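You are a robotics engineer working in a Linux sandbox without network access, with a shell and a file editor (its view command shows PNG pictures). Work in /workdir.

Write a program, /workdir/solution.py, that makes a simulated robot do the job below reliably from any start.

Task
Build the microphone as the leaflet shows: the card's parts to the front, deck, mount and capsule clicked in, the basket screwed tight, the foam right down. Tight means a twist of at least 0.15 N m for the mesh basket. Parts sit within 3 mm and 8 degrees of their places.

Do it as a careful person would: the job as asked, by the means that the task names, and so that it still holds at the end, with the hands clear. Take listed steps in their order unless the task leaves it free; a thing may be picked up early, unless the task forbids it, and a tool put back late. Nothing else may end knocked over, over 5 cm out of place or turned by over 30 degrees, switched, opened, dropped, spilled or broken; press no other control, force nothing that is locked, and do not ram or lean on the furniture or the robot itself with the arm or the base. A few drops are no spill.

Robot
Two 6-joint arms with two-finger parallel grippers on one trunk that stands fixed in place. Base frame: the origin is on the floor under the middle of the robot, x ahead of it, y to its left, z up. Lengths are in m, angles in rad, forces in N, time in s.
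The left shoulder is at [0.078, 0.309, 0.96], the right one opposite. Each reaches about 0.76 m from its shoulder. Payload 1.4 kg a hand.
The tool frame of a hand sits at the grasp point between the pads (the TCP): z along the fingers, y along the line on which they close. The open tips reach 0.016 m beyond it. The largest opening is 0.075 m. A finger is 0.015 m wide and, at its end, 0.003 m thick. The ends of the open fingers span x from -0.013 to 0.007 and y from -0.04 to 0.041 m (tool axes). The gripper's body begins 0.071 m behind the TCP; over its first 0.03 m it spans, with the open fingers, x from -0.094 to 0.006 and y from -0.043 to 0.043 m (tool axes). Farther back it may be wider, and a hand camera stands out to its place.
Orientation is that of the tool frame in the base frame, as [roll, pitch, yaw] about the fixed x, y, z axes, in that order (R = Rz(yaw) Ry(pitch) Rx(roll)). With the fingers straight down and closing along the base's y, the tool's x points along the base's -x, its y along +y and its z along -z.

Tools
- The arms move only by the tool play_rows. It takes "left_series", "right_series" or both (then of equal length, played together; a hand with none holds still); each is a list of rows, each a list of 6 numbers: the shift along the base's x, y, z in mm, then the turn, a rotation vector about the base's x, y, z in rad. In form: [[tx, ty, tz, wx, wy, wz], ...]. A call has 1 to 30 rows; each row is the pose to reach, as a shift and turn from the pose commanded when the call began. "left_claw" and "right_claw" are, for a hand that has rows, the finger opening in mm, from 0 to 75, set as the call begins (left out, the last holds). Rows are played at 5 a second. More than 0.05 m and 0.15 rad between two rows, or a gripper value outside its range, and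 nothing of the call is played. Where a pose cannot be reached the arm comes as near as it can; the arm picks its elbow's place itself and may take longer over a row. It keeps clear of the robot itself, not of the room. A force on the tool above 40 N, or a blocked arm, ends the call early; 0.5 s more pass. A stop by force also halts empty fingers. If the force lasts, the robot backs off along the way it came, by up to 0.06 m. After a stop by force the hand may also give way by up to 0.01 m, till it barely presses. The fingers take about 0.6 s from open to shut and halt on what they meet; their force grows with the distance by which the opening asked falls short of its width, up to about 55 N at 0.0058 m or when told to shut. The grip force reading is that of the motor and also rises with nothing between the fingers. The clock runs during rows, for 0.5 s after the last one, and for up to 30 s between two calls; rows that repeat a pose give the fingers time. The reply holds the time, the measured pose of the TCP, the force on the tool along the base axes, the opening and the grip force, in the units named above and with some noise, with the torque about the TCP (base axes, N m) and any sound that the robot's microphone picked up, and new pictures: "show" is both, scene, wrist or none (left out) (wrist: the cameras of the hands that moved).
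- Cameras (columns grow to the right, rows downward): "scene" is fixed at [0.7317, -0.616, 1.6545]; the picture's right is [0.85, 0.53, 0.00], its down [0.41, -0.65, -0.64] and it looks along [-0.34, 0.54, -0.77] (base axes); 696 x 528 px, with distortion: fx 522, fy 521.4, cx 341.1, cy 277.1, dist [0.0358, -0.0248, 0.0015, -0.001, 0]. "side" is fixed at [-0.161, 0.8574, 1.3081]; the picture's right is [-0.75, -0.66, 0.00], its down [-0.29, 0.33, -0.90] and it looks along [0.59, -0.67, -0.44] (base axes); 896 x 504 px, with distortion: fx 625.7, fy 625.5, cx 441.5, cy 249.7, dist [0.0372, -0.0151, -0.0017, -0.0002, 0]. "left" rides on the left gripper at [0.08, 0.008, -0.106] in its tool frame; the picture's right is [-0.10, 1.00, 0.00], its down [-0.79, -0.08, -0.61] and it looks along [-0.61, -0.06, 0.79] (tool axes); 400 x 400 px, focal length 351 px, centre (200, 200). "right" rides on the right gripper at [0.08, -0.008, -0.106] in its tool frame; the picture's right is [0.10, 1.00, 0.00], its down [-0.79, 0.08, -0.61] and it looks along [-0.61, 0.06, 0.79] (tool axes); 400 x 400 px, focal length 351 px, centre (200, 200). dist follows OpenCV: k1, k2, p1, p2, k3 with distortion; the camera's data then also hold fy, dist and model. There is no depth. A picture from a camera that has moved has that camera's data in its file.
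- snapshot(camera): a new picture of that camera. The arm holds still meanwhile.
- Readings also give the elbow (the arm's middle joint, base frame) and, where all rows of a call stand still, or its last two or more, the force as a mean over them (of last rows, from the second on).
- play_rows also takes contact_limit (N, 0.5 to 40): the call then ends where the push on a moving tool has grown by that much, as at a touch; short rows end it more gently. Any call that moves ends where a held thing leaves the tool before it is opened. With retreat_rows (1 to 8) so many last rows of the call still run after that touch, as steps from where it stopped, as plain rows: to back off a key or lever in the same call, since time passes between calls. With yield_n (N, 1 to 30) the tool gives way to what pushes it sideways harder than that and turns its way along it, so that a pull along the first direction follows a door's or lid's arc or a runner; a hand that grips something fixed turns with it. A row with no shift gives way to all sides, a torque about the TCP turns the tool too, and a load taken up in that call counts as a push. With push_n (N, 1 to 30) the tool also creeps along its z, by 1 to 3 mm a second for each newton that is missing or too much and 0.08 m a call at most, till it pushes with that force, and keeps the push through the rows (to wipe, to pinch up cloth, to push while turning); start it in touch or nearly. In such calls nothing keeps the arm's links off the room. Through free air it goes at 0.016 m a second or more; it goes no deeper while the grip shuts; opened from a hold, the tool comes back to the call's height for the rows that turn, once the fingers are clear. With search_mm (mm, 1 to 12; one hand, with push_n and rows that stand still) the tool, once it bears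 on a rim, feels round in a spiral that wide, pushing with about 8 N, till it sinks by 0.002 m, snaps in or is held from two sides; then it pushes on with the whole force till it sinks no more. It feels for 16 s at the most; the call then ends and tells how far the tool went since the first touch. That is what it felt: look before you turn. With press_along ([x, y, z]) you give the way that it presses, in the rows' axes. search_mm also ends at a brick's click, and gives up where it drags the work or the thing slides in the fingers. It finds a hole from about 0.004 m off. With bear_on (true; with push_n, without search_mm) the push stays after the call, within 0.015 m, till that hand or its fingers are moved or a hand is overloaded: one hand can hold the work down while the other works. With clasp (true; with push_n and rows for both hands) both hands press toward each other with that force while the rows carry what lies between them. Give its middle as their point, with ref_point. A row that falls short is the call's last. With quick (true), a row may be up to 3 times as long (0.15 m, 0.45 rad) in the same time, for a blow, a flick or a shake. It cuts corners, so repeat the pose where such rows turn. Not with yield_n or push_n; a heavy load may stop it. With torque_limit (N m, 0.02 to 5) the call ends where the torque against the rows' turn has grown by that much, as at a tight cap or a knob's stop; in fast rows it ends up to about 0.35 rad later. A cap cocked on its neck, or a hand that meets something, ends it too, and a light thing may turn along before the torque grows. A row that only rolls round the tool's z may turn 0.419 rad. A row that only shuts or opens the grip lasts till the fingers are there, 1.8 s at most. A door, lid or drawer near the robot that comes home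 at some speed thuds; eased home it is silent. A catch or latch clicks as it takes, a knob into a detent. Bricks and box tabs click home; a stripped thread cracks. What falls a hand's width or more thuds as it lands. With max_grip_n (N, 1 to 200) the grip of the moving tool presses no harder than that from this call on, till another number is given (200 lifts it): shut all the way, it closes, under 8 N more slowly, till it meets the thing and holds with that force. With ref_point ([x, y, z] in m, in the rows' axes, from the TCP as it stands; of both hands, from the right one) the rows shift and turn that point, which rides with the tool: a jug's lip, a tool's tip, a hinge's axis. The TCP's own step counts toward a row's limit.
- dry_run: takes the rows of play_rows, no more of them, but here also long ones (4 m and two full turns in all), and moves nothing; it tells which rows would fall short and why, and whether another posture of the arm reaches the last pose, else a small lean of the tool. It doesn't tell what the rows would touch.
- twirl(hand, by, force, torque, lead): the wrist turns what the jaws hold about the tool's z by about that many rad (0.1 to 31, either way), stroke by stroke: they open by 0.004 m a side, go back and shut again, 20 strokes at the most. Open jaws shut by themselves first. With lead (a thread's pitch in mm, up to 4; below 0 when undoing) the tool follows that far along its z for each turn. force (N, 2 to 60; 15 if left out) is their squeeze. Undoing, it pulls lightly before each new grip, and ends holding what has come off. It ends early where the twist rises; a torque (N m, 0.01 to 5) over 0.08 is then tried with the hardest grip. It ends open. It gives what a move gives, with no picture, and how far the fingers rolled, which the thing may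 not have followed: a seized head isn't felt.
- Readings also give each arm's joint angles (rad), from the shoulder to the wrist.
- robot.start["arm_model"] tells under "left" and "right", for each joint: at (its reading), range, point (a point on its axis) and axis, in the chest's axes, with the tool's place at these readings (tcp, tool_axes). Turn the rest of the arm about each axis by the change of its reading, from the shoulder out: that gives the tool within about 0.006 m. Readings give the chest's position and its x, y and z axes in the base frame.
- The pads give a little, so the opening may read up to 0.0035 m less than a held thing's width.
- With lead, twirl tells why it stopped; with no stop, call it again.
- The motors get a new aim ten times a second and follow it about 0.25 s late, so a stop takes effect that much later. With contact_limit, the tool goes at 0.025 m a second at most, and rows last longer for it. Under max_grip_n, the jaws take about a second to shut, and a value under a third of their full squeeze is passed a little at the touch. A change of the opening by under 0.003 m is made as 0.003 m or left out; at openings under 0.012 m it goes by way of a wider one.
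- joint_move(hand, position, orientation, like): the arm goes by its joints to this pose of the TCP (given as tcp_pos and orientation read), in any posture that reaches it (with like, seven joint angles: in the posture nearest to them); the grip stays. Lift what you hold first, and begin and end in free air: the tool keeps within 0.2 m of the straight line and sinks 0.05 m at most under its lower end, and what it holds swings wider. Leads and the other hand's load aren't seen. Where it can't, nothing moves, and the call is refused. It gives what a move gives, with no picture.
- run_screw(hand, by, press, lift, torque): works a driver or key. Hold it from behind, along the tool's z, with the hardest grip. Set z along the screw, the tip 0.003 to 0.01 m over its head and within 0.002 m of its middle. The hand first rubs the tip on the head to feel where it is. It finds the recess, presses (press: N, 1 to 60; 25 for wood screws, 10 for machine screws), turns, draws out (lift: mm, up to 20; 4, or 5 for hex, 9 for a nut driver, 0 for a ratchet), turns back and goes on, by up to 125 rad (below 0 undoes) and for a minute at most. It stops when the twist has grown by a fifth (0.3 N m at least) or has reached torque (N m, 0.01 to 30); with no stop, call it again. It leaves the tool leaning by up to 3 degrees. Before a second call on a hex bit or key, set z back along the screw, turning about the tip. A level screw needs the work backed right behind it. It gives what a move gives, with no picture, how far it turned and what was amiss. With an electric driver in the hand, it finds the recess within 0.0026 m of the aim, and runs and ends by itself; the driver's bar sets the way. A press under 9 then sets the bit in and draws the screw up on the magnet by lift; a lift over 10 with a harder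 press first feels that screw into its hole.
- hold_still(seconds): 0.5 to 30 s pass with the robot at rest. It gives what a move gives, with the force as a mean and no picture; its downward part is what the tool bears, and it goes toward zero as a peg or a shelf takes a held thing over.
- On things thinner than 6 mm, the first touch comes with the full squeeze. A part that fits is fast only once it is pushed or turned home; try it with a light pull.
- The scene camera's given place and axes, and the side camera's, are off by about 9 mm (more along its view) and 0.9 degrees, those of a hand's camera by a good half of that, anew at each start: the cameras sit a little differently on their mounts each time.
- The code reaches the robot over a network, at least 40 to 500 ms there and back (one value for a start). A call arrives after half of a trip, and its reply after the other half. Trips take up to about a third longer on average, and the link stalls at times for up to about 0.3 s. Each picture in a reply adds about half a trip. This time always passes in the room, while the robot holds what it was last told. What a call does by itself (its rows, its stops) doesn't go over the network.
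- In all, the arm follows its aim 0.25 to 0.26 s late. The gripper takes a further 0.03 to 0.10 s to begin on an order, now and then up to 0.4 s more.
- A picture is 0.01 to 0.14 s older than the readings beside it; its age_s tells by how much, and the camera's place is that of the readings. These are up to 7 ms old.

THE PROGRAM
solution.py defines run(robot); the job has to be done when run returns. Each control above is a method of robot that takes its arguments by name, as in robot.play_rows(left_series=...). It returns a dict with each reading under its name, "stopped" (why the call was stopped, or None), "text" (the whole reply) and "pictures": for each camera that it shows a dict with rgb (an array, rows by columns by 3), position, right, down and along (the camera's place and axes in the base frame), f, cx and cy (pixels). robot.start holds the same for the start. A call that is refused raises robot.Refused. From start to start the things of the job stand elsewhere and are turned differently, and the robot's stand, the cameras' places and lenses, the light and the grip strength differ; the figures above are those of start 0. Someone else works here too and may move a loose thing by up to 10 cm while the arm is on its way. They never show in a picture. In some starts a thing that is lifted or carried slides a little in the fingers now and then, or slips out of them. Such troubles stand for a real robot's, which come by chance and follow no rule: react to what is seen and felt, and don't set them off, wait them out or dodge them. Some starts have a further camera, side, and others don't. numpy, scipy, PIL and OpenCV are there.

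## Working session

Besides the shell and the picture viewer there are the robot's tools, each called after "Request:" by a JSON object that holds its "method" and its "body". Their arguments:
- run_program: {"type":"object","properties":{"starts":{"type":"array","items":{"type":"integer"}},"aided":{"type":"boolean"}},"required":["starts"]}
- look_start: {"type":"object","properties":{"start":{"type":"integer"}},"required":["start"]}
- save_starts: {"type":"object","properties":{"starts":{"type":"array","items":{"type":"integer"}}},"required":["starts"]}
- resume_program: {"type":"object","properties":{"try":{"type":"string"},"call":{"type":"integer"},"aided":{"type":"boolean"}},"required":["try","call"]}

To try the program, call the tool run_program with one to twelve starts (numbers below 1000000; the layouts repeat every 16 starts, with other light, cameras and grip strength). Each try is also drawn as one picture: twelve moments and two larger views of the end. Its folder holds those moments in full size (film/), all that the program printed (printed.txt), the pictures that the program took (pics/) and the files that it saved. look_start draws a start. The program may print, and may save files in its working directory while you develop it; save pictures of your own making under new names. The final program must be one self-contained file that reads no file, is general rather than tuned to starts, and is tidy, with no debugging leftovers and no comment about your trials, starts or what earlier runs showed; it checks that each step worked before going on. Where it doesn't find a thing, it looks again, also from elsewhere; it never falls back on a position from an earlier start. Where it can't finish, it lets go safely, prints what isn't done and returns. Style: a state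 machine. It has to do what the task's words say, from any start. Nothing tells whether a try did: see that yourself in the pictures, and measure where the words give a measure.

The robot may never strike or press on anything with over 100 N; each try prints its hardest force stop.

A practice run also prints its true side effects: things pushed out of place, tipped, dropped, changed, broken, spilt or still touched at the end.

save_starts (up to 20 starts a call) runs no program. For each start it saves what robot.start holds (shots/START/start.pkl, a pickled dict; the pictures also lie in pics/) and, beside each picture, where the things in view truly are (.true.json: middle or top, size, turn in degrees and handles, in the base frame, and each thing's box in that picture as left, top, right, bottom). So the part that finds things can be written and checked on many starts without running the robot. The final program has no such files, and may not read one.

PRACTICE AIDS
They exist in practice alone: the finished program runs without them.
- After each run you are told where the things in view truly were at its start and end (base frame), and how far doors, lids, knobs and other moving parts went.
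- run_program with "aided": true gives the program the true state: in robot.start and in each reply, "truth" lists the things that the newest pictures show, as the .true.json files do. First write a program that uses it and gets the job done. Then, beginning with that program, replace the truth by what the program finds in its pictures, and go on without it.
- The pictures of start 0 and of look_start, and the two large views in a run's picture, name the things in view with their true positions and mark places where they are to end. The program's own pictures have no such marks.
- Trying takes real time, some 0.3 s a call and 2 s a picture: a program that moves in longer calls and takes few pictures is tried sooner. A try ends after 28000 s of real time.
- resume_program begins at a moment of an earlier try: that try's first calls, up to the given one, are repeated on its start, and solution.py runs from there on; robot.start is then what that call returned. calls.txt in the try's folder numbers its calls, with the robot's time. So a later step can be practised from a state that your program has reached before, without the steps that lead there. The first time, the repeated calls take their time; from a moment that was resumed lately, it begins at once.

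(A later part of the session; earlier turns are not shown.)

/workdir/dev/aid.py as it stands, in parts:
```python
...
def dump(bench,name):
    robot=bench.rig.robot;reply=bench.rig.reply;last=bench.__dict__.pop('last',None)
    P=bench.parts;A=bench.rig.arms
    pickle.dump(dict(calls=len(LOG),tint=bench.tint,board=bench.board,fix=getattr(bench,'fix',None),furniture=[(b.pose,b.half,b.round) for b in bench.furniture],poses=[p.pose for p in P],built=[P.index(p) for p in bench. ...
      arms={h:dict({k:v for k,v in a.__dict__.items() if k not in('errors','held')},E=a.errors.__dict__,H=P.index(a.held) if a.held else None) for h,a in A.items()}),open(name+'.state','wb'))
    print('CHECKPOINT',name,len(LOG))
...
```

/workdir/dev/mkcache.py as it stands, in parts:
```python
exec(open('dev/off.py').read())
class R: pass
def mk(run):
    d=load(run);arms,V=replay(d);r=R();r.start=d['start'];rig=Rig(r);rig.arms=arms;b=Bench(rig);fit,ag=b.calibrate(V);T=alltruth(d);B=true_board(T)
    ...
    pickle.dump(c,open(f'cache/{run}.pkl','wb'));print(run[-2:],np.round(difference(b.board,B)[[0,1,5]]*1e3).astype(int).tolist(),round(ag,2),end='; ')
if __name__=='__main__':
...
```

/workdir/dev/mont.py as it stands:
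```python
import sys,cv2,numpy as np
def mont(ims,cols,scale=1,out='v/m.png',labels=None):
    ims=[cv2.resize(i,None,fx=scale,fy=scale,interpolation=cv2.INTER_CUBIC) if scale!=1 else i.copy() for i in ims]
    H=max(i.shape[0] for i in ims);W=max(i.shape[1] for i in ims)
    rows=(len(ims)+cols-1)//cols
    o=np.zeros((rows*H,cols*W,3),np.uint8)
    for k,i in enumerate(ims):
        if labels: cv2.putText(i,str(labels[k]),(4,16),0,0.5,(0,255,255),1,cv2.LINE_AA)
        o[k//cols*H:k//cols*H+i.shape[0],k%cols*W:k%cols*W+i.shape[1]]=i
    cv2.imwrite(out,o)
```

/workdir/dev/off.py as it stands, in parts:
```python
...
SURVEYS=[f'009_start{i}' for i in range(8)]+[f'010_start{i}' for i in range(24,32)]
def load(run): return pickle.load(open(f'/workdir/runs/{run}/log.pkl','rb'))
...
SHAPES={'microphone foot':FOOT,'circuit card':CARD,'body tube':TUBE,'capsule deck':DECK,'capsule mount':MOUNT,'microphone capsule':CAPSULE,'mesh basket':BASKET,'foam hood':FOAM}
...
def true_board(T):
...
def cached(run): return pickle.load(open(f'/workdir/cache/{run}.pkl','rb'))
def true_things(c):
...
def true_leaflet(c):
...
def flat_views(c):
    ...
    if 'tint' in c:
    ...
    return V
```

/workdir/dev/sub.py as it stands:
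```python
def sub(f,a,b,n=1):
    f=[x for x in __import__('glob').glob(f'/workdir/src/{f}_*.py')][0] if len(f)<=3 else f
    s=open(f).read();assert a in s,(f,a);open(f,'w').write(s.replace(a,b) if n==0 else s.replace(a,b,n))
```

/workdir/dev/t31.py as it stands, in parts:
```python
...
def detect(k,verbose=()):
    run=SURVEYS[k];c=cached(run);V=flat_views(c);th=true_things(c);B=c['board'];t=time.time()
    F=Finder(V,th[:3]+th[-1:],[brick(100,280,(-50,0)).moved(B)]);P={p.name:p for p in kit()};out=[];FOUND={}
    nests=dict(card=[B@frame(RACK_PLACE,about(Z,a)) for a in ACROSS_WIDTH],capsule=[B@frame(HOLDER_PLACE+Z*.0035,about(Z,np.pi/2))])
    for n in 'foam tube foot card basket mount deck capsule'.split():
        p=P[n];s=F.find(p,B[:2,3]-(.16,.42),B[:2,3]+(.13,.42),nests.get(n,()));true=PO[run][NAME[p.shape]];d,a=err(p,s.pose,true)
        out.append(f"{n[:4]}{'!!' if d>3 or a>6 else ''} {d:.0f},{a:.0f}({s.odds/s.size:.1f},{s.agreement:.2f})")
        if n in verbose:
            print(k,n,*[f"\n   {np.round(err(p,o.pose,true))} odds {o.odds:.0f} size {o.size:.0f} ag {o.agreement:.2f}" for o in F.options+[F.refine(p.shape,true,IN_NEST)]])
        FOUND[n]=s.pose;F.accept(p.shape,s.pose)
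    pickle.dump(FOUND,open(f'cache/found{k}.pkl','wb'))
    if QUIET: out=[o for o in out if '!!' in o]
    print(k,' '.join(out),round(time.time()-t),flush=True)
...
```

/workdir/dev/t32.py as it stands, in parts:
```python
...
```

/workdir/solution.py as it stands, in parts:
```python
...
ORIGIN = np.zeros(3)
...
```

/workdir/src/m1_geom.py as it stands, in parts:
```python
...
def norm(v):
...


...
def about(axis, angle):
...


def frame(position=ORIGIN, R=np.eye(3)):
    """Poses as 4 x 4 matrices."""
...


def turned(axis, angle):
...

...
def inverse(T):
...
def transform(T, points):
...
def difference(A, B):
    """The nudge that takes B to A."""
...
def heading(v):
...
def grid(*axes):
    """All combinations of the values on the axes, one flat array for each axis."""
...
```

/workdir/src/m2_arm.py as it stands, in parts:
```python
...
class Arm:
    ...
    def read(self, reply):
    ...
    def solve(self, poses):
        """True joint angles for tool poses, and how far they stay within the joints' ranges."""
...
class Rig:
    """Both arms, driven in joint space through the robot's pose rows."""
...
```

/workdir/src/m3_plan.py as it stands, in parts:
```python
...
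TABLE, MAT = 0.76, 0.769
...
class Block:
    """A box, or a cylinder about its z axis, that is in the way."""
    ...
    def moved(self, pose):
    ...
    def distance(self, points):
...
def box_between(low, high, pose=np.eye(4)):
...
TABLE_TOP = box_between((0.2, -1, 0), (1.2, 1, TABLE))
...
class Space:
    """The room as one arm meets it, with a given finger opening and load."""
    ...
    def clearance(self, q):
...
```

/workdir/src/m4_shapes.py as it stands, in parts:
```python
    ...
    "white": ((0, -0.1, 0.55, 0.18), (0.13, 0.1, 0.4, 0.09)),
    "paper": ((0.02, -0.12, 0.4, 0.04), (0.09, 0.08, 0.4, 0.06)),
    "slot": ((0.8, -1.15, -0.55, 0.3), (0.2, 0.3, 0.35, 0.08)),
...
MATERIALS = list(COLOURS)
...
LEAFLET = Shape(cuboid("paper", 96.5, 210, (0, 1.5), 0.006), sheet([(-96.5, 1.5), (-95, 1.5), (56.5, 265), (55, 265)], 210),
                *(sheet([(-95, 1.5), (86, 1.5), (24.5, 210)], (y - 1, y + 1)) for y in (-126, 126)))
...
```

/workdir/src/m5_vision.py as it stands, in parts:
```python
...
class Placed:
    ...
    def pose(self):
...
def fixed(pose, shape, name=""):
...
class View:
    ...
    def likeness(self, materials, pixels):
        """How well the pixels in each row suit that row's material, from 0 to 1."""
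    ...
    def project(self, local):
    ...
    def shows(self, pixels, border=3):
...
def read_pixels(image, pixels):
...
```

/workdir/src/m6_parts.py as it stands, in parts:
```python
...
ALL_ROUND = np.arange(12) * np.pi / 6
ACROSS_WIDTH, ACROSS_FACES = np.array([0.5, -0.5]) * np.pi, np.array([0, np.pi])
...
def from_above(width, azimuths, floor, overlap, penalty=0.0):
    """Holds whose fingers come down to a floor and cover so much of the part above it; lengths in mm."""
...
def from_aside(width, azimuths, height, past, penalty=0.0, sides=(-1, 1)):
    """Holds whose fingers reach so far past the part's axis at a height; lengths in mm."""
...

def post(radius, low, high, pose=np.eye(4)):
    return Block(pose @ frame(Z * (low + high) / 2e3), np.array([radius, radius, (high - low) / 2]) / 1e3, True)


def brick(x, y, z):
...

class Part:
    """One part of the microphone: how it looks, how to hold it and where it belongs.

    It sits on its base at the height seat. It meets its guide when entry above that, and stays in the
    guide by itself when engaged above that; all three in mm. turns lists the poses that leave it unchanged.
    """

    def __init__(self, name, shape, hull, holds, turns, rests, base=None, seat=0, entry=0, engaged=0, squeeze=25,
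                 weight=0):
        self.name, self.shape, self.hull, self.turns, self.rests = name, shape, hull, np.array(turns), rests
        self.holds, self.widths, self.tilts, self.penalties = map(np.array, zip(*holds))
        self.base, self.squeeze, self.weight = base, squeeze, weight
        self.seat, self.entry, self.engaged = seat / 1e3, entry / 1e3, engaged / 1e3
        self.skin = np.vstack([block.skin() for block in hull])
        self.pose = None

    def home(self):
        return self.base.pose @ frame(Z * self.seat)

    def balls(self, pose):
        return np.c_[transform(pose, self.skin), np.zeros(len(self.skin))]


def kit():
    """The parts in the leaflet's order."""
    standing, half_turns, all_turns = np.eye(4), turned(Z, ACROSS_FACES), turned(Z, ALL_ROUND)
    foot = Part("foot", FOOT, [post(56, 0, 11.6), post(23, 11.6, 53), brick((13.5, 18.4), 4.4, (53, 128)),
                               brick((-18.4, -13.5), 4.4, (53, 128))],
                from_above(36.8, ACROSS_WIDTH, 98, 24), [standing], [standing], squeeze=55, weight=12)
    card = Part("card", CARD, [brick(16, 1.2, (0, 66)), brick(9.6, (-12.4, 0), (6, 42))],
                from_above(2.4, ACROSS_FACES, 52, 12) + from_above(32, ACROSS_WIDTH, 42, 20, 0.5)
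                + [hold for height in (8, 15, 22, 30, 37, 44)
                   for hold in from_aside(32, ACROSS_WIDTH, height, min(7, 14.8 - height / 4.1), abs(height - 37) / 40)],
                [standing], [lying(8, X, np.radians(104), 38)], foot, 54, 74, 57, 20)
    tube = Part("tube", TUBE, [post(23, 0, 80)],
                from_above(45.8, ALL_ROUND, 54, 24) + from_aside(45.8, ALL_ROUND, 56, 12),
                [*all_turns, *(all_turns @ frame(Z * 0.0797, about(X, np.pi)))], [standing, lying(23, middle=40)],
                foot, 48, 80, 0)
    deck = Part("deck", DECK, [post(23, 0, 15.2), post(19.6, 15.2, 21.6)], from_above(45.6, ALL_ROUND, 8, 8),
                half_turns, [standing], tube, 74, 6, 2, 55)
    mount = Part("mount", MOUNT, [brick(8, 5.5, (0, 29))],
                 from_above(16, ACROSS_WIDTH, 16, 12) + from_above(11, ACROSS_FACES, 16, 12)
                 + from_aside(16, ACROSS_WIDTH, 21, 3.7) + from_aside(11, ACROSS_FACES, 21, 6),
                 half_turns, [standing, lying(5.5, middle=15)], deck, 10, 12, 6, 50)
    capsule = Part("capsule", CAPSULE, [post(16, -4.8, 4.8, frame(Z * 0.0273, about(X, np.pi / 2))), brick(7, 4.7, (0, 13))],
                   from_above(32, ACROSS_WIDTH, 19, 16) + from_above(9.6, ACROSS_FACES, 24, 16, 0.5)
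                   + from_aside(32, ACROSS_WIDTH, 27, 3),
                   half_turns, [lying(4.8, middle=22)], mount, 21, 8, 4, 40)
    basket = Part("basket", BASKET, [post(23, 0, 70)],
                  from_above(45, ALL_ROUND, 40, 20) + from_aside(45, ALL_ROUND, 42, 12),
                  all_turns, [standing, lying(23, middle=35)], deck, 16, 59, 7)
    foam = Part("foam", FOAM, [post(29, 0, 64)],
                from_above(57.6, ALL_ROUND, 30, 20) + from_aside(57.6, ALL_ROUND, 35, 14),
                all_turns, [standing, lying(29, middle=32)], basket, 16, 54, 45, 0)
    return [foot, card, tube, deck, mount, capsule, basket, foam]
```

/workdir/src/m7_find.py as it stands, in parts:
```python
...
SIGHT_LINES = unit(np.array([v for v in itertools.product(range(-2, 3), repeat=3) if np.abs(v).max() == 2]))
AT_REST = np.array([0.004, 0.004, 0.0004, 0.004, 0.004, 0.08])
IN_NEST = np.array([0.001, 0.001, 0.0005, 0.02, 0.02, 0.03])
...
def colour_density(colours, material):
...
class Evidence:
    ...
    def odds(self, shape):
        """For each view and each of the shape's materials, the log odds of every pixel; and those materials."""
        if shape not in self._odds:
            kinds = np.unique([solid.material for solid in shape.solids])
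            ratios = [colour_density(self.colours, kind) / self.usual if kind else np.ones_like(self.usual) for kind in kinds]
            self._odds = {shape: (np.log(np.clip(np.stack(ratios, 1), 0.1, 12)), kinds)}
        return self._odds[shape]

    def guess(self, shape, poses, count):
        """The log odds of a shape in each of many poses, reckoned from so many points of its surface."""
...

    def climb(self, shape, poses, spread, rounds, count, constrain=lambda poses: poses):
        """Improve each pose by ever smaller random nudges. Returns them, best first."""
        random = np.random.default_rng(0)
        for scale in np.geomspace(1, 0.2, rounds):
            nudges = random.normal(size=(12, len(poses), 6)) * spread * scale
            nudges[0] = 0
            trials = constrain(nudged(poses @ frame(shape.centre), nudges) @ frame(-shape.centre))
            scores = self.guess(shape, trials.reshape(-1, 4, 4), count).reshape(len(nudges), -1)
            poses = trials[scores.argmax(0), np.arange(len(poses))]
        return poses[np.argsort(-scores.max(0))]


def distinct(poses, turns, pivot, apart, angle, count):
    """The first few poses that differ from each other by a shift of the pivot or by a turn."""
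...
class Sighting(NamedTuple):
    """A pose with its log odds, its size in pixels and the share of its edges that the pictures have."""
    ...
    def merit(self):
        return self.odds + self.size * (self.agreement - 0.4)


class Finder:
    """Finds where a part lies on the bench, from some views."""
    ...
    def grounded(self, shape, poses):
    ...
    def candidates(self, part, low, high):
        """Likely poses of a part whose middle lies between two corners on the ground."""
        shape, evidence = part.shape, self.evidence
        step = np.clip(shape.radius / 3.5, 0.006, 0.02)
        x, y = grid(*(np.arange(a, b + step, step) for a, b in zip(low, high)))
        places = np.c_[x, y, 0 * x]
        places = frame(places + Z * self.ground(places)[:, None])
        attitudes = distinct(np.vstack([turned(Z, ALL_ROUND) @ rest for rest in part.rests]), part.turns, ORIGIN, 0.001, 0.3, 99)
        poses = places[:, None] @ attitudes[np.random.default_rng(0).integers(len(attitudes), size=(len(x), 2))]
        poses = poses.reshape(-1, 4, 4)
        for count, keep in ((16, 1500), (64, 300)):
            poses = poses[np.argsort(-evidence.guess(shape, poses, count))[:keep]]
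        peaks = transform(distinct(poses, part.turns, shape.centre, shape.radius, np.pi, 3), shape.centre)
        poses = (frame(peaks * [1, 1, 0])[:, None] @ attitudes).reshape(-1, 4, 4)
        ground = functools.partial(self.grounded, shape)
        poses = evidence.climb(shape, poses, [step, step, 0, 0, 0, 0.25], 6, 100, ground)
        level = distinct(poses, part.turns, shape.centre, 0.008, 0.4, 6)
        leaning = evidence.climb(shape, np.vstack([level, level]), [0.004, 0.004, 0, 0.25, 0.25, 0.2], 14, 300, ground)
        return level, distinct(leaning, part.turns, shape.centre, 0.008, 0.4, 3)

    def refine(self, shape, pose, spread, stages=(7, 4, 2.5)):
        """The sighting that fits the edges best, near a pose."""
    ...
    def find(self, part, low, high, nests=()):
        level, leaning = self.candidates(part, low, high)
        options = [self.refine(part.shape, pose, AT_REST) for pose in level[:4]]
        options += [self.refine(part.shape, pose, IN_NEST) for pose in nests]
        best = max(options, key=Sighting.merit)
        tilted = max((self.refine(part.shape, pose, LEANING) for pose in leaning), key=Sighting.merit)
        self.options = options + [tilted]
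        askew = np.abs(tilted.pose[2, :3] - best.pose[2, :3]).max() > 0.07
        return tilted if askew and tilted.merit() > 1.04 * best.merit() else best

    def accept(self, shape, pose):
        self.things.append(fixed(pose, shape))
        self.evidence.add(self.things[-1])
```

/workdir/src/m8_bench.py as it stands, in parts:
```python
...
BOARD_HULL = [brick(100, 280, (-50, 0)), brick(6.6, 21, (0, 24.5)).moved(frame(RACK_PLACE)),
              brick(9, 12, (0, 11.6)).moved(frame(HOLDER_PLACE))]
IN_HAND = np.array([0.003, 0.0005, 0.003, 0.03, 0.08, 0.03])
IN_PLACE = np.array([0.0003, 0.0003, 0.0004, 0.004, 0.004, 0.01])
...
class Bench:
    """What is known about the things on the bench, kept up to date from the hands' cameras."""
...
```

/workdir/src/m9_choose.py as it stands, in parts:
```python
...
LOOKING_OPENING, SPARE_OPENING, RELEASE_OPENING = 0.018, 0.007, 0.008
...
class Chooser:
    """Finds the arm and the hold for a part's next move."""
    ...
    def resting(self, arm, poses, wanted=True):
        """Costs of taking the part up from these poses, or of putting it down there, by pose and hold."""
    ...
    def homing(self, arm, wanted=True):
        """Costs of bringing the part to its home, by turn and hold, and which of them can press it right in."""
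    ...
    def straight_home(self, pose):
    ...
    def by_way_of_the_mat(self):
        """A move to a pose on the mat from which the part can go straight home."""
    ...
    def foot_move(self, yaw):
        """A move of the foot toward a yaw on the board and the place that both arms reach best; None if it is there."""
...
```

View /workdir/v/a.png

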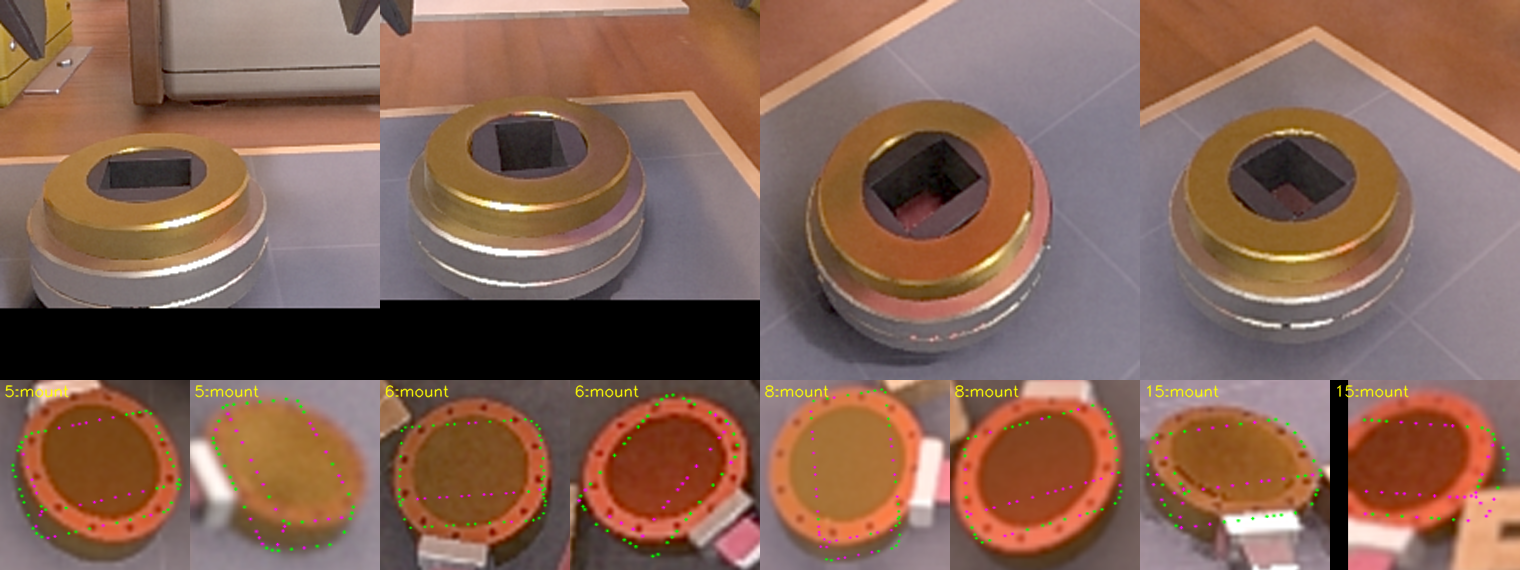

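```bash
cd /workdir && python3 - <<'E'
exec(open('dev/sub.py').read())
sub('m7','''        return self.odds + self.size * (self.agreement - 0.4)''','''        return (max(self.odds, 0) + 0.3 * self.size) * self.agreement ** 1.5''')
sub('m7','''            ratios = [colour_density(self.colours, kind) / self.usual if kind else np.ones_like(self.usual) for kind in kinds]
''','''            ratios = [colour_density(self.colours, kind) / self.usual for kind in kinds if kind]
            ratios = [np.max(ratios, 0).clip(min=1)] * (0 in kinds) + ratios
''')
sub('m7','''        level = distinct(poses, part.turns, shape.centre, 0.008, 0.4, 6)
''','''        level = distinct(poses, part.turns, shape.centre, 0.008, 0.6, 4)
        middle = frame(transform(level[0], shape.centre))
        level = np.vstack([level, middle @ turned(Z, [np.pi]) @ inverse(middle) @ level[0]])
        level = evidence.climb(shape, level, [0.003, 0.003, 0, 0, 0, 0.12], 8, 400, ground)
''')
sub('m7','''for pose in level[:4]]''','''for pose in level]''')
sub('m7','''        return tilted if askew and tilted.merit() > 1.04 * best.merit() else best
''','''        best = tilted if askew and tilted.merit() > 1.04 * best.merit() else best
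        return best._replace(pose=self.by_mark(part, best.pose)) if part.mark else best

    def by_mark(self, part, pose):
        """Of the poses that look alike but for the part's mark, the one with the mark where the pictures have it."""
        poses = pose @ part.mark.turns
        self.marks = scores = self.evidence.darkness(part.mark, poses)
        return poses[scores.argmax()]
''')
sub('m7','''    def climb(self''','''    def darkness(self, mark, poses):
        """How much the pictures speak for a dark mark in each of these poses, in pixels."""
        total = np.zeros(len(poses))
        for k, view in enumerate(self.views):
            local = transform(inverse(self.eyes[k]) @ poses, mark.points)
            pixels, middle = view.project(local), local.mean(1)
            shown = (view.shows(pixels) & (local[..., 2] < read_pixels(self.depth[k].clip(max=9), pixels) + 0.004)).all(1)
            facing = np.maximum(-((poses[:, :3, 2] @ self.eyes[k][:3, :3]) * middle).sum(1), 0)
            contrast = read_pixels(np.ascontiguousarray(view.colours[..., 2]), pixels) @ mark.weights
            total += shown * mark.area * facing * view.focal ** 2 / middle[:, 2] ** 3 * (contrast / mark.contrast - 0.5)
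        return total

    def climb(self''')
sub('m6','''class Part:''','''class Mark:
    """A dark rectangle in a round face at the top of a part, and the turns that change nothing else; in mm."""

    def __init__(self, half, surround, height, contrast, turns):
        points = np.transpose(grid(*(np.linspace(-a, a, 19) for a in surround), [height]))
        points = points[norm(points[:, :2] / surround) <= 1]
        inside = (np.abs(points[:, :2]) < half).all(1)
        self.points, self.weights = points / 1e3, ~inside / (~inside).sum() - inside / inside.sum()
        self.area, self.contrast, self.turns = 4e-6 * np.prod(half), contrast, np.array(turns)


class Part:''')
sub('m6','''                 weight=0):''','''                 weight=0, mark=None):''')
sub('m6','''        self.base, self.squeeze, self.weight = base, squeeze, weight''','''        self.base, self.squeeze, self.weight, self.mark = base, squeeze, weight, mark''')
sub('m6','''tube, 74, 6, 2, 55)''','''tube, 74, 6, 2, 55,
                mark=Mark((8.3, 5.8), (10.3, 10.3), 21, 0.4, turned(Z, np.radians(np.arange(-90, 90, 1.5)))))''')
sub('m6','''deck, 10, 12, 6, 50)''','''deck, 10, 12, 6, 50,
                 mark=Mark((4.3, 1.7), (7.5, 4.6), 29, 0.25, [standing, frame(Z * 0.029, about(Y, np.pi))]))''')
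sub('dev/t31.py',"basket mount deck capsule","basket deck capsule mount")
sub('dev/t31.py',"""        if n in verbose:""","""        if n=='basket' or p.name in('foam','tube'): out[-1]=out[-1].replace('!!','')+f"{'!!' if d>3 or s.agreement<.68 else ''}"
        if n=='mount': out[-1]+='!!'+str(F.marks.round())+('L' if s.pose[2,2]<.5 else '')
        if n=='deck': out[-1]+='!!'+str(np.round([F.marks.max(),F.marks.min()]))
        if n in verbose:""")
E
export OMP_NUM_THREADS=1 Q=1; python3 dev/t31.py "range(0,16,2)" & python3 dev/t31.py "range(1,16,2)"; wait
```

```text
0 deck 0,0(1.2,0.85)!![580. 178.] moun 0,2(1.6,0.84)!![236.   0.] 12
1 card!! 1,180(2.2,0.72) deck 0,2(1.2,0.80)!![584. 292.] moun 0,1(1.8,0.90)!![146.   0.] 17
2 deck 0,0(1.0,0.87)!![800. 346.] moun 1,1(1.5,0.92)!![218.   0.] 14
3 deck 0,1(1.3,0.88)!![672. 214.] moun 1,1(1.9,0.88)!![4. 5.]L 12
5 card!! 0,180(2.3,0.59) deck 0,1(1.0,0.81)!![329. 170.] moun 0,2(1.4,0.92)!![37.  0.] 11
4 deck 0,1(1.3,0.86)!![440. -48.] moun 0,2(1.6,0.90)!![135.   0.] 16
7 deck 0,1(1.2,0.85)!![430. 154.] moun 0,0(1.9,0.81)!![  0. -19.]L 14
6 deck 0,0(1.3,0.83)!![679. 270.] moun 0,1(1.8,0.95)!![188.   0.] 19
9 card!! 0,180(2.2,0.87) deck 0,2(1.2,0.80)!![473. 122.] moun 0,1(1.7,0.86)!![5. 0.]L 17
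8 deck 0,2(1.3,0.83)!![562. 212.] moun 0,1(1.7,0.94)!![195.   0.] 15
11 deck 0,1(0.9,0.84)!![667. 238.] moun 0,2(1.7,0.91)!![40.  0.] 16
10 deck 0,2(1.2,0.78)!![351. 120.] moun 0,1(1.3,0.85)!![-2. -4.]L 13
13 deck 0,1(1.2,0.76)!![492. 189.] moun 0,1(1.6,0.86)!![58.  0.] 17
12 deck 1,0(1.3,0.86)!![191. -49.] moun 0,0(1.9,0.90)!![  0. -21.]L 16
14 deck 0,1(1.5,0.87)!![ 309. -256.] moun 0,1(1.9,0.97)!![300.   0.] 16
15 deck 0,2(1.4,0.83)!![425.  94.] moun 1,1(1.6,0.77)!![-13.   0.]L 18
```

```bash
cd /workdir
python3 - <<'E'
exec(open('dev/sub.py').read())
sub('m7','''        best = max(options, key=Sighting.merit)
        tilted = max((self.refine(part.shape, pose, LEANING) for pose in leaning), key=Sighting.merit)
''','''        best = max(options, key=Sighting.merit)
        tilted = [self.refine(part.shape, pose, LEANING) for pose in leaning]
        tilted = [s for s in tilted if abs((self.grounded(part.shape, s.pose) - s.pose)[2, 3]) < 0.004]
        tilted = max(tilted, key=Sighting.merit, default=best)
''')
sub('m7','''    def accept(self''','''    def find_leaflet(self, board):
        x, y, yaw = grid(np.arange(-0.08, 0.09, 0.02), np.arange(0.47, 0.75, 0.02), np.radians([-6, 0, 6]))
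        poses = board @ frame(np.c_[x, y, 0 * x + TABLE - MAT], about(Z, yaw))
        poses = poses[np.argsort(-self.evidence.guess(LEAFLET, poses, 400))[:12]]
        poses = self.evidence.climb(LEAFLET, poses, [0.012, 0.012, 0, 0, 0, 0.03], 8, 400)
        poses = distinct(poses, np.eye(4)[None], ORIGIN, 0.015, 0.05, 3)
        return max((self.refine(LEAFLET, pose, [0.02, 0.02, 0, 0, 0, 0.05], (18, 12, 7, 4, 2.5)) for pose in poses),
                   key=Sighting.merit)

    def free_table(self, board):
        """For strips across the board's length: their middles, and how far behind the board's middle bare table shows."""
        xs, ys = np.arange(0.108, 0.22, 0.003), np.arange(-0.44, 0.45, 0.02)
        y, x = grid(ys, xs)
        points = transform(board, np.c_[x, y, 0 * x + TABLE - MAT])
        bare, seen = np.zeros((2, len(x)))
        for view, eye, depth in zip(self.views, self.evidence.eyes, self.evidence.depth):
            local = transform(inverse(eye), points)
            pixels = view.project(local)[:, None]
            shown = view.shows(pixels)[:, 0] & (local[:, 2] > 0) & (read_pixels(depth.clip(max=9), pixels)[:, 0] > local[:, 2])
            weight = shown * (eye[0, 3] < points[:, 0]) / local[:, 2] ** 2
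            bare += weight * view.likeness(np.full(len(x), MATERIALS.index("table")), pixels)[:, 0]
            seen += weight
        taken = ((bare + 1) / (seen + 2) < 0.35).reshape(len(ys), len(xs))
        taken = taken & np.c_[taken[:, 2:], np.ones((len(ys), 2), bool)]
        taken[:, -1] = True
        return ys, np.where((seen.reshape(taken.shape) > 0).mean(1) > 0.5, xs[taken.argmax(1)], np.nan)

    def accept(self''')
E
cat > dev/t34.py <<'E'
exec(open('dev/off.py').read())
for k in eval(sys.argv[1]):
    run=SURVEYS[k];c=cached(run);V=flat_views(c);th=true_things(c);B=c['board'];FO=pickle.load(open(f'cache/found{k}.pkl','rb'));T=c['T']
    F=Finder(V,th[:3]+[fixed(FO[p.name],p.shape) for p in kit()],[]);s=F.find_leaflet(B);F.accept(LEAFLET,s.pose);e=frame((0,-.21,0));FO['leaflet']=s.pose
    ys,xs=F.free_table(B);o='';FO['line']=ys,xs;pickle.dump(FO,open(f'cache/found{k}.pkl','wb'))
    for n in ('disc writer','cassette deck','cable tester'):
        if n in T:
            t=T[n];P=inverse(true_board(T))@frame(t['centre'],about(Z,np.radians(t['yaw'])));C=transform(P,np.array(list(itertools.product((-.5,.5),repeat=3)))*t['size'])*1e3
            m=(ys*1e3>C[:,1].min()+5)&(ys*1e3<C[:,1].max()-5);o+=f" | {C[:,0].min():.0f} h{C[:,2].max()+769:.0f}: {np.nanmin(np.r_[xs[m],9])*1e3:.0f} {np.nanmedian(np.r_[xs[m],9])*1e3:.0f}"
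    print(k,np.round(difference(s.pose@e,true_leaflet(c)@e)[[0,1,5]]*1e3).astype(int).tolist(),f'{s.odds/s.size:.1f} {s.agreement:.2f}',o)
print({n:t['size'] for n,t in T.items() if 'size' in t and n not in SHAPES and t['centre'][2]>.76})
E
export OMP_NUM_THREADS=1 Q=1; python3 dev/t31.py "(1,9)" & python3 dev/t31.py "(5,)"; wait;  python3 dev/t34.py "range(0,16,2)" | head -8 & python3 dev/t34.py "range(1,16,2)"; wait
```

```text
5 deck 0,1(1.0,0.81)!![329. 170.] moun 0,2(1.4,0.92)!![37.  0.] 20
1 deck 0,2(1.2,0.80)!![584. 292.] moun 0,1(1.7,0.90)!![146.   0.] 21
9 deck 0,2(1.2,0.80)!![473. 122.] moun 1,1(1.8,0.85)!![0. 1.]L 16
0 [2, 2, -27] 0.7 0.84  | 122 h816: 123 126
2 [1, 0, 13] 1.0 0.94  | 151 h816: 156 162
4 [-3, 1, 11] 0.4 0.94  | 148 h816: 159 159
6 [0, 0, 15] 0.5 0.93  | 139 h816: 147 150
8 [3, 0, 6] 0.8 0.95  | 140 h816: 144 147
10 [4, 1, -7] 0.3 0.89  | 143 h816: 147 150 | 135 h828: 141 147
12 [-2, 1, 1] 0.5 0.98  | 141 h816: 147 147
14 [0, 1, 0] 0.8 0.96  | 147 h816: 153 156 | 138 h828: 147 150
1 [0, 7, -41] 0.4 0.83  | 138 h816: 144 147
3 [3, 0, -8] 0.6 0.98  | 141 h816: 141 144
5 [1, 2, 11] 0.4 0.81  | 116 h816: 114 123 | 116 h828: 117 123
7 [6, 1, -2] 0.5 0.91  | 121 h816: 126 126
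9 [3, 1, 6] 1.0 0.93  | 118 h816: 120 123
11 [3, 1, 17] 0.7 0.92  | 140 h816: 141 147 | 140 h828: 108 147
13 [12, 78, 180] -0.5 0.44  | 131 h816: 132 135
15 [2, 0, -12] 0.6 0.97  | 144 h816: 150 150
{'microphone leaflet': [0.42, 0.193, 0.265], 'microphone kit board': [0.56, 0.2, 0.039], 'disc writer': [0.17, 0.22, 0.057]}
```

```bash
cd /workdir && python3 - <<'E'
exec(open('dev/sub.py').read())
sub('m4','''"paper": ((0.02, -0.12, 0.4, 0.04), (0.09, 0.08, 0.4, 0.06))''','''"paper": ((0.04, -0.14, 0.35, 0.04), (0.11, 0.1, 0.5, 0.07))''')
sub('m7','''        x, y, yaw = grid(np.arange(-0.08, 0.09, 0.02), np.arange(0.47, 0.75, 0.02), np.radians([-6, 0, 6]))
        poses = board @ frame(np.c_[x, y, 0 * x + TABLE - MAT], about(Z, yaw))
        poses = poses[np.argsort(-self.evidence.guess(LEAFLET, poses, 400))[:12]]
        poses = self.evidence.climb(LEAFLET, poses, [0.012, 0.012, 0, 0, 0, 0.03], 8, 400)
        poses = distinct(poses, np.eye(4)[None], ORIGIN, 0.015, 0.05, 3)
''','''        x, y, side = grid(np.arange(-0.08, 0.09, 0.01), np.arange(0.47, 0.75, 0.01), (-1, 1))
        poses = board @ frame(np.c_[x, side * y, 0 * x + TABLE - MAT])
        poses = distinct(poses[np.argsort(-self.evidence.guess(LEAFLET, poses, 400))], np.eye(4)[None], ORIGIN, 0.025, 1, 6)
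''')
sub('m7','''    def free_table(self, board):
        """For strips across the board's length: their middles, and how far behind the board's middle bare table shows."""
        xs, ys = np.arange(0.108, 0.22, 0.003), np.arange(-0.44, 0.45, 0.02)
''','''    def devices(self, board):
        """Blocks that cover whatever stands behind the board, from where the bare table ends."""
        xs, ys = np.arange(0.114, 0.22, 0.003), np.arange(-0.47, 0.48, 0.02)
''')
sub('m7','''        return ys, np.where((seen.reshape(taken.shape) > 0).mean(1) > 0.5, xs[taken.argmax(1)], np.nan)
''','''        fronts = np.where((seen.reshape(taken.shape) > 0).mean(1) > 0.5, xs[taken.argmax(1)], np.inf).reshape(8, -1).min(1)
        fronts = np.where(np.isfinite(fronts), fronts, xs[0]) - 0.006
        ends = np.r_[-1, np.linspace(-0.36, 0.36, 7), 1]
        return [box_between((front, a - 0.01, -0.05), (0.6, b + 0.01, DEVICE_TOP - MAT), board)
                for front, a, b in zip(fronts, ends, ends[1:])]
''')
sub('m7','''AT_REST =''','''DEVICE_TOP = 0.836
AT_REST =''')
sub('m8','''IN_HAND =''','''LEAFLET_HULL = [brick((-8, 4), 213, (-3, 310)).moved(frame((-0.0965, 0, 0), about(Y, 0.52))), brick((-40, 88), 128, (0, 210))]
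IN_HAND =''')
sub('m6','''def post(radius''','''def rolled(holds, motions, penalty=0.0):
    """The holds, and their images under motions that leave the gripped faces the same."""
    return holds + [(motion @ pose, width, tilt, own + penalty) for motion in motions for pose, width, tilt, own in holds]


def post(radius''')
sub('m6','''                from_above(45.8, ALL_ROUND, 54, 24) + from_aside(45.8, ALL_ROUND, 56, 12),
                [*all_turns, *(all_turns @ frame(Z * 0.0797, about(X, np.pi)))]''','''                rolled(from_above(45.8, ALL_ROUND, 54, 24) + from_aside(45.8, ALL_ROUND, 56, 12), [end_for_end]),
                [*all_turns, *(all_turns @ end_for_end)]''')
sub('m6','''    foot = Part("foot"''','''    end_for_end, disc = frame(Z * 0.0797, about(X, np.pi)), frame(Z * 0.0273)
    foot = Part("foot"''')
sub('m6','''                   + from_aside(32, ACROSS_WIDTH, 27, 3),''','''                   + rolled(from_aside(32, ACROSS_WIDTH, 27, 3),
                            disc @ turned(Y, np.radians([-40, -20, 20, 40, 140, 160, 180, 200, 220])) @ inverse(disc), 0.5),''')
E
sed -i 's/    ys,xs=F.free_table(B).*/    FO["dev"]=[(b.pose,b.half) for b in F.devices(B)];pickle.dump(FO,open(f"cache\/found{k}.pkl","wb"));o=[round((inverse(B)@b)[0,3]*1e3-h[0]*1e3) for b,h in FO["dev"]]/; /for n in (.disc writer/,+3d; $d' dev/t34.py
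export OMP_NUM_THREADS=1 Q=1; python3 dev/t34.py "range(0,16,2)"  & python3 dev/t34.py "range(1,16,2)"; wait
cat > dev/t14.py <<'E'
# planner check on the found poses
exec(open('dev/off.py').read())
class R: pass
def setup(k):
    c=cached(SURVEYS[k]);r=R();r.start=pickle.load(open(f'shots/{k}/start.pkl','rb'));rig=Rig(r);bench=Bench(rig);F=pickle.load(open(f'cache/found{k}.pkl','rb'));bench.board=c['board']
    for p in bench.parts: p.pose=F[p.name]
    bench.furniture=[TABLE_TOP,*(b.moved(bench.board) for b in BOARD_HULL),*(Block(*b) for b in F['dev']),*(b.moved(F['leaflet']) for b in LEAFLET_HULL)]
    return bench
def plan_all(k,stop=None):
    bench=setup(k);t=time.time();foot=bench.foot;out=[f'{k:2d} foot']
    for _ in range(3):
        plan=Chooser(bench,foot).foot_move(np.pi/2*(-1 if bench.parts[1].pose[2,2]>.9 else 1))
        if not plan: break
        out.append(f'{plan.arm.hand[0]}{np.degrees(plan.tilt):.0f}');foot.pose=plan.goal
    out.append(str(np.r_[foot.pose[:2,3]*100,heading(foot.pose[:2,0])*57.3].round().astype(int)))
    for p in bench.parts[1:]:
        if p.name==stop: return bench,p
        plan=Chooser(bench,p).straight_home(p.pose);ly='' if abs(p.pose[2,2])>.9 else '_'
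        for _ in range(2):
          if not plan:
            via=Chooser(bench,p).by_way_of_the_mat()
            if via: out.append(f'[{via.arm.hand[0]}{np.degrees(via.tilt):.0f}]');p.pose=via.goal;plan=Chooser(bench,p).straight_home(p.pose)
        out.append(p.name[:4]+ly+' '+(f'{plan.arm.hand[0]}{np.degrees(plan.tilt):.0f}{"" if plan.through else "*"}' if plan else '---'));p.pose=p.home();bench.built.append(p)
    print(' '.join(out),round(time.time()-t),flush=True)
if __name__=='__main__':
    for k in eval(sys.argv[1]): plan_all(k)
E
python3 dev/t14.py "range(0,16,2)"  & python3 dev/t14.py "range(1,16,2)"; wait
```

```text
0 [3, 5, -15] 0.2 0.95 [120, 117, 132, 135, 138, 114, 147, 117]
2 [1, 0, 13] 0.6 0.94 [156, 150, 153, 150, 153, 153, 108, 153]
4 [-3, 1, 12] 0.3 0.95 [153, 150, 153, 153, 150, 150, 150, 150]
6 [0, 0, 15] 0.2 0.95 [144, 141, 144, 144, 150, 153, 150, 153]
8 [3, 0, 5] 0.4 0.96 [141, 141, 144, 141, 108, 138, 111, 144]
10 [4, 1, -7] 0.3 0.92 [144, 141, 141, 138, 141, 135, 138, 108]
12 [-2, 1, 2] 0.5 0.98 [141, 141, 141, 141, 141, 129, 141, 141]
14 [0, 0, 2] 0.6 0.97 [153, 147, 147, 144, 144, 141, 141, 108]
1 [-8, 168, -46] 0.5 0.47 [141, 138, 132, 126, 126, 123, 117, 117]
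3 [3, 0, -8] 0.3 0.99 [138, 135, 144, 141, 147, 156, 159, 159]
5 [1, 2, 11] 0.4 0.85 [114, 108, 117, 117, 114, 111, 117, 117]
7 [2, 6, -67] 0.1 0.71 [120, 120, 129, 135, 141, 144, 153, 159]
9 [3, 1, 6] 0.7 0.95 [117, 117, 117, 120, 126, 126, 129, 126]
11 [3, 1, 18] 0.4 0.93 [141, 135, 138, 135, 141, 123, 138, 141]
13 [6, 0, -1] 0.1 0.88 [129, 129, 120, 126, 135, 135, 138, 138]
15 [2, 0, -12] 0.4 0.98 [144, 141, 141, 141, 141, 138, 141, 135]
 0 foot l50 [ 47 -14  92] [r90] card_ r60* tube r40* deck r40* moun r30 caps r20 [r110] bask_ r70* foam r30 7
 1 foot l50 [48 -1 89] [l110] card_ l80* tube l30 deck l30 moun l30 caps r30 bask_ --- foam r30 10
 3 foot l40 [ 36  -2 -90] card l30* tube r20 deck l20 moun_ l60* caps_ r100* bask r30 foam r30 3
 5 foot r50 l40 [46  4 90] card_ l80* tube_ l60* deck l20 moun l20 caps_ r70* bask_ l60* foam r40* 2
 7 foot r50 [48 -4 93] card_ l60* tube r30 deck l30 moun_ l90* caps r30 bask_ r60* foam r30 3
 2 foot r30 l30 [ 40   0 -90] card l30* tube_ --- deck l20 moun l20 caps_ r60* bask r30 foam r30 14
 9 foot l40 [44 -7 92] [r80] card_ r60* tube l30 deck l30 moun_ l60* caps r20 bask_ r60* foam r30 4
 4 foot r0 [ 38 -15 -90] card r20* tube r30 deck r20 moun r20 caps_ r70* bask r20 foam r20 3
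11 foot l40 [46  0 91] [l110] card_ l80* tube l30 deck l20 moun l30 caps r30 bask r30 foam r30 3
 6 foot l30 [ 41   1 -89] card l30* tube l20 deck l20 moun l20 caps_ r90* bask r30 foam r30 3
13 foot l40 [39  1 90] [l90] card_ l70* tube_ l60* deck l20 moun l20 caps l30 [r110] bask_ r70* foam l30 5
15 foot l40 [ 42   2 -92] card l30* tube l30 deck l20 moun_ l80* caps_ r90* [r110] bask_ r80* foam r30 6
 8 foot r0 r30 [ 42 -13  89] card_ l60* tube --- deck r30 moun r20 [r80] caps_ r50* bask r30 foam r30 19
10 foot r40 [48 -7 90] [r80] card_ r60* tube l40* deck l30 [l50] moun_ r30 caps r30 bask r30 foam r30 5
12 foot r40 [ 48 -11  91] [r80] card_ r60* tube l50* deck l40* moun_ l90* caps r30 [r110] bask_ r90* foam r30 4
14 foot r30 [36 -9 89] card_ l30* tube r20 deck l20 moun r20 caps r20 bask_ r60* foam r20 2
```

```bash
cd /workdir && python3 - <<'E'
exec(open('dev/sub.py').read())
sub('m7','''        poses = distinct(poses[np.argsort(-self.evidence.guess(LEAFLET, poses, 400))], np.eye(4)[None], ORIGIN, 0.025, 1, 6)
        return max((self.refine(LEAFLET, pose, [0.02, 0.02, 0, 0, 0, 0.05], (18, 12, 7, 4, 2.5)) for pose in poses),
                   key=Sighting.merit)
''','''        poses = distinct(poses[np.argsort(-self.evidence.guess(LEAFLET, poses, 400))], np.eye(4)[None], ORIGIN, 0.028, 1, 12)
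        return max((self.refine(LEAFLET, pose, [0.02, 0.02, 0, 0, 0, 0.04], (20, 14, 9, 5, 2.5)) for pose in poses),
                   key=lambda sighting: sighting.agreement ** 6 * sighting.size)
''')
E
export OMP_NUM_THREADS=1 Q=1; (python3 dev/t34.py "range(0,16,2)"  & python3 dev/t34.py "range(1,16,2)"; wait) | sed 's/\] \(.*\) \[.*/] \1/' | tr '\n' ';'
cat > dev/t19.py <<'E'
import sys;A=sys.argv[1:];sys.argv=['','()'];exec(open('dev/t14.py').read())
for a in A:
    k,name=a.split(':');bench,p=plan_all(int(k),name);foot=bench.foot
    ch=Chooser(bench,p);print('\n',k,name,'at',transform(p.pose,p.shape.centre)*100,'up',p.pose[:3,2].round(2).tolist(),'board',bench.board[:2,3]*100,'foot',foot.pose[:2,3]*100)
    print('  gaps',sorted([(round(b.distance(transform(p.pose,p.skin)).min()*1e3),np.round(b.half*1e3).tolist()) for b in ch.blocks])[:5])
    for arm in ch.arms:
        t=ch.resting(arm,p.pose[None])[0];h=ch.homing(arm)[0].min(0)
        f=lambda m:sorted(set(round(np.degrees(a)) for a in p.tilts[m]))
        tools=p.pose@p.holds;q,room=arm.solve(tools);ok=room>.08;g=Space(arm,ch.blocks,opening=p.widths[0]+SPARE_OPENING).clearance(q)
        print('  ',arm.hand,'take',f(np.isfinite(t)),'home',f(np.isfinite(h)),'reach',f(ok),'best gap',np.sort(g[ok])[-4:]*1e3)
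E
python3 dev/t19.py 1:basket 2:tube 8:tube
```

```text
0 [4, 5, -15] 0.2 0.94;2 [1, 0, 14] 0.6 0.95;4 [-3, 1, 11] 0.3 0.96;6 [0, 0, 15] 0.2 0.95;8 [3, 0, 5] 0.4 0.96;10 [4, 1, -8] 0.3 0.92;12 [-2, 1, 2] 0.5 0.98;14 [0, 0, 3] 0.6 0.97;1 [0, 7, -31] 0.1 0.86;3 [3, 0, -8] 0.3 0.99;5 [1, 2, 11] 0.4 0.85;7 [3, 9, -40] 0.1 0.71;9 [3, 1, 6] 0.7 0.95;11 [3, 1, 17] 0.4 0.93;13 [6, 0, -1] 0.1 0.89;15 [2, 0, -12] 0.4 0.98;
 1 basket at [ 57.2 -10.6  79.2] up [-0.15, 0.99, 0.0] board [52.   0.9] foot [48.5 -0.6]
  gaps [(0, [100.0, 280.0, 25.0]), (9, [500.0, 1000.0, 380.0]), (36, [56.0, 56.0, 6.0]), (46, [237.0, 70.0, 58.0]), (50, [234.0, 70.0, 58.0])]
   left take [] home [40, 50, 60, 70, 80, 90] reach [0, 10, 20, 30, 40, 50, 60, 70, 80, 90, 100] best gap [-28.7 -24.9 -23.4 -21.8]
   right take [] home [30, 40, 50, 60, 70, 80, 90] reach [50, 60, 70, 80, 90, 100, 110] best gap [-12.5  -7.7  -1.7  -1.7]

 2 tube at [52.8 36.4 78.4] up [-0.02, -1.0, -0.0] board [43.8 -0. ] foot [40.3 -0.1]
  gaps [(-5, [246.0, 70.0, 58.0]), (1, [500.0, 1000.0, 380.0]), (38, [223.0, 330.0, 58.0]), (39, [64.0, 128.0, 105.0]), (44, [100.0, 280.0, 25.0])]
   left take [] home [20, 30, 40, 50, 60, 70, 80, 110] reach [20, 30, 40, 50, 60, 70, 80, 90, 100, 110] best gap [-12.2 -11.9 -11.9  -9.5]
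   right take [] home [20, 30, 40, 50, 60, 70, 80, 110] reach [] best gap []

 8 tube at [56.8 -9.2 80.7] up [-0.24, -0.01, -0.97] board [ 45.4 -16.4] foot [ 42.  -13.1]
  gaps [(-24, [246.0, 70.0, 58.0]), (1, [100.0, 280.0, 25.0]), (3, [500.0, 1000.0, 380.0]), (19, [231.0, 70.0, 58.0]), (45, [229.0, 70.0, 58.0])]
   left take [] home [40, 50, 60, 70, 80, 110] reach [60, 70, 80, 90, 100, 110] best gap [-22.6 -22.5 -22.3 -21.1]
   right take [] home [10, 20, 30, 40, 50, 60, 70, 80, 110] reach [40, 50, 60, 70, 80, 90, 100, 110] best gap [-19.3 -18.7 -18.6 -12.2]
```

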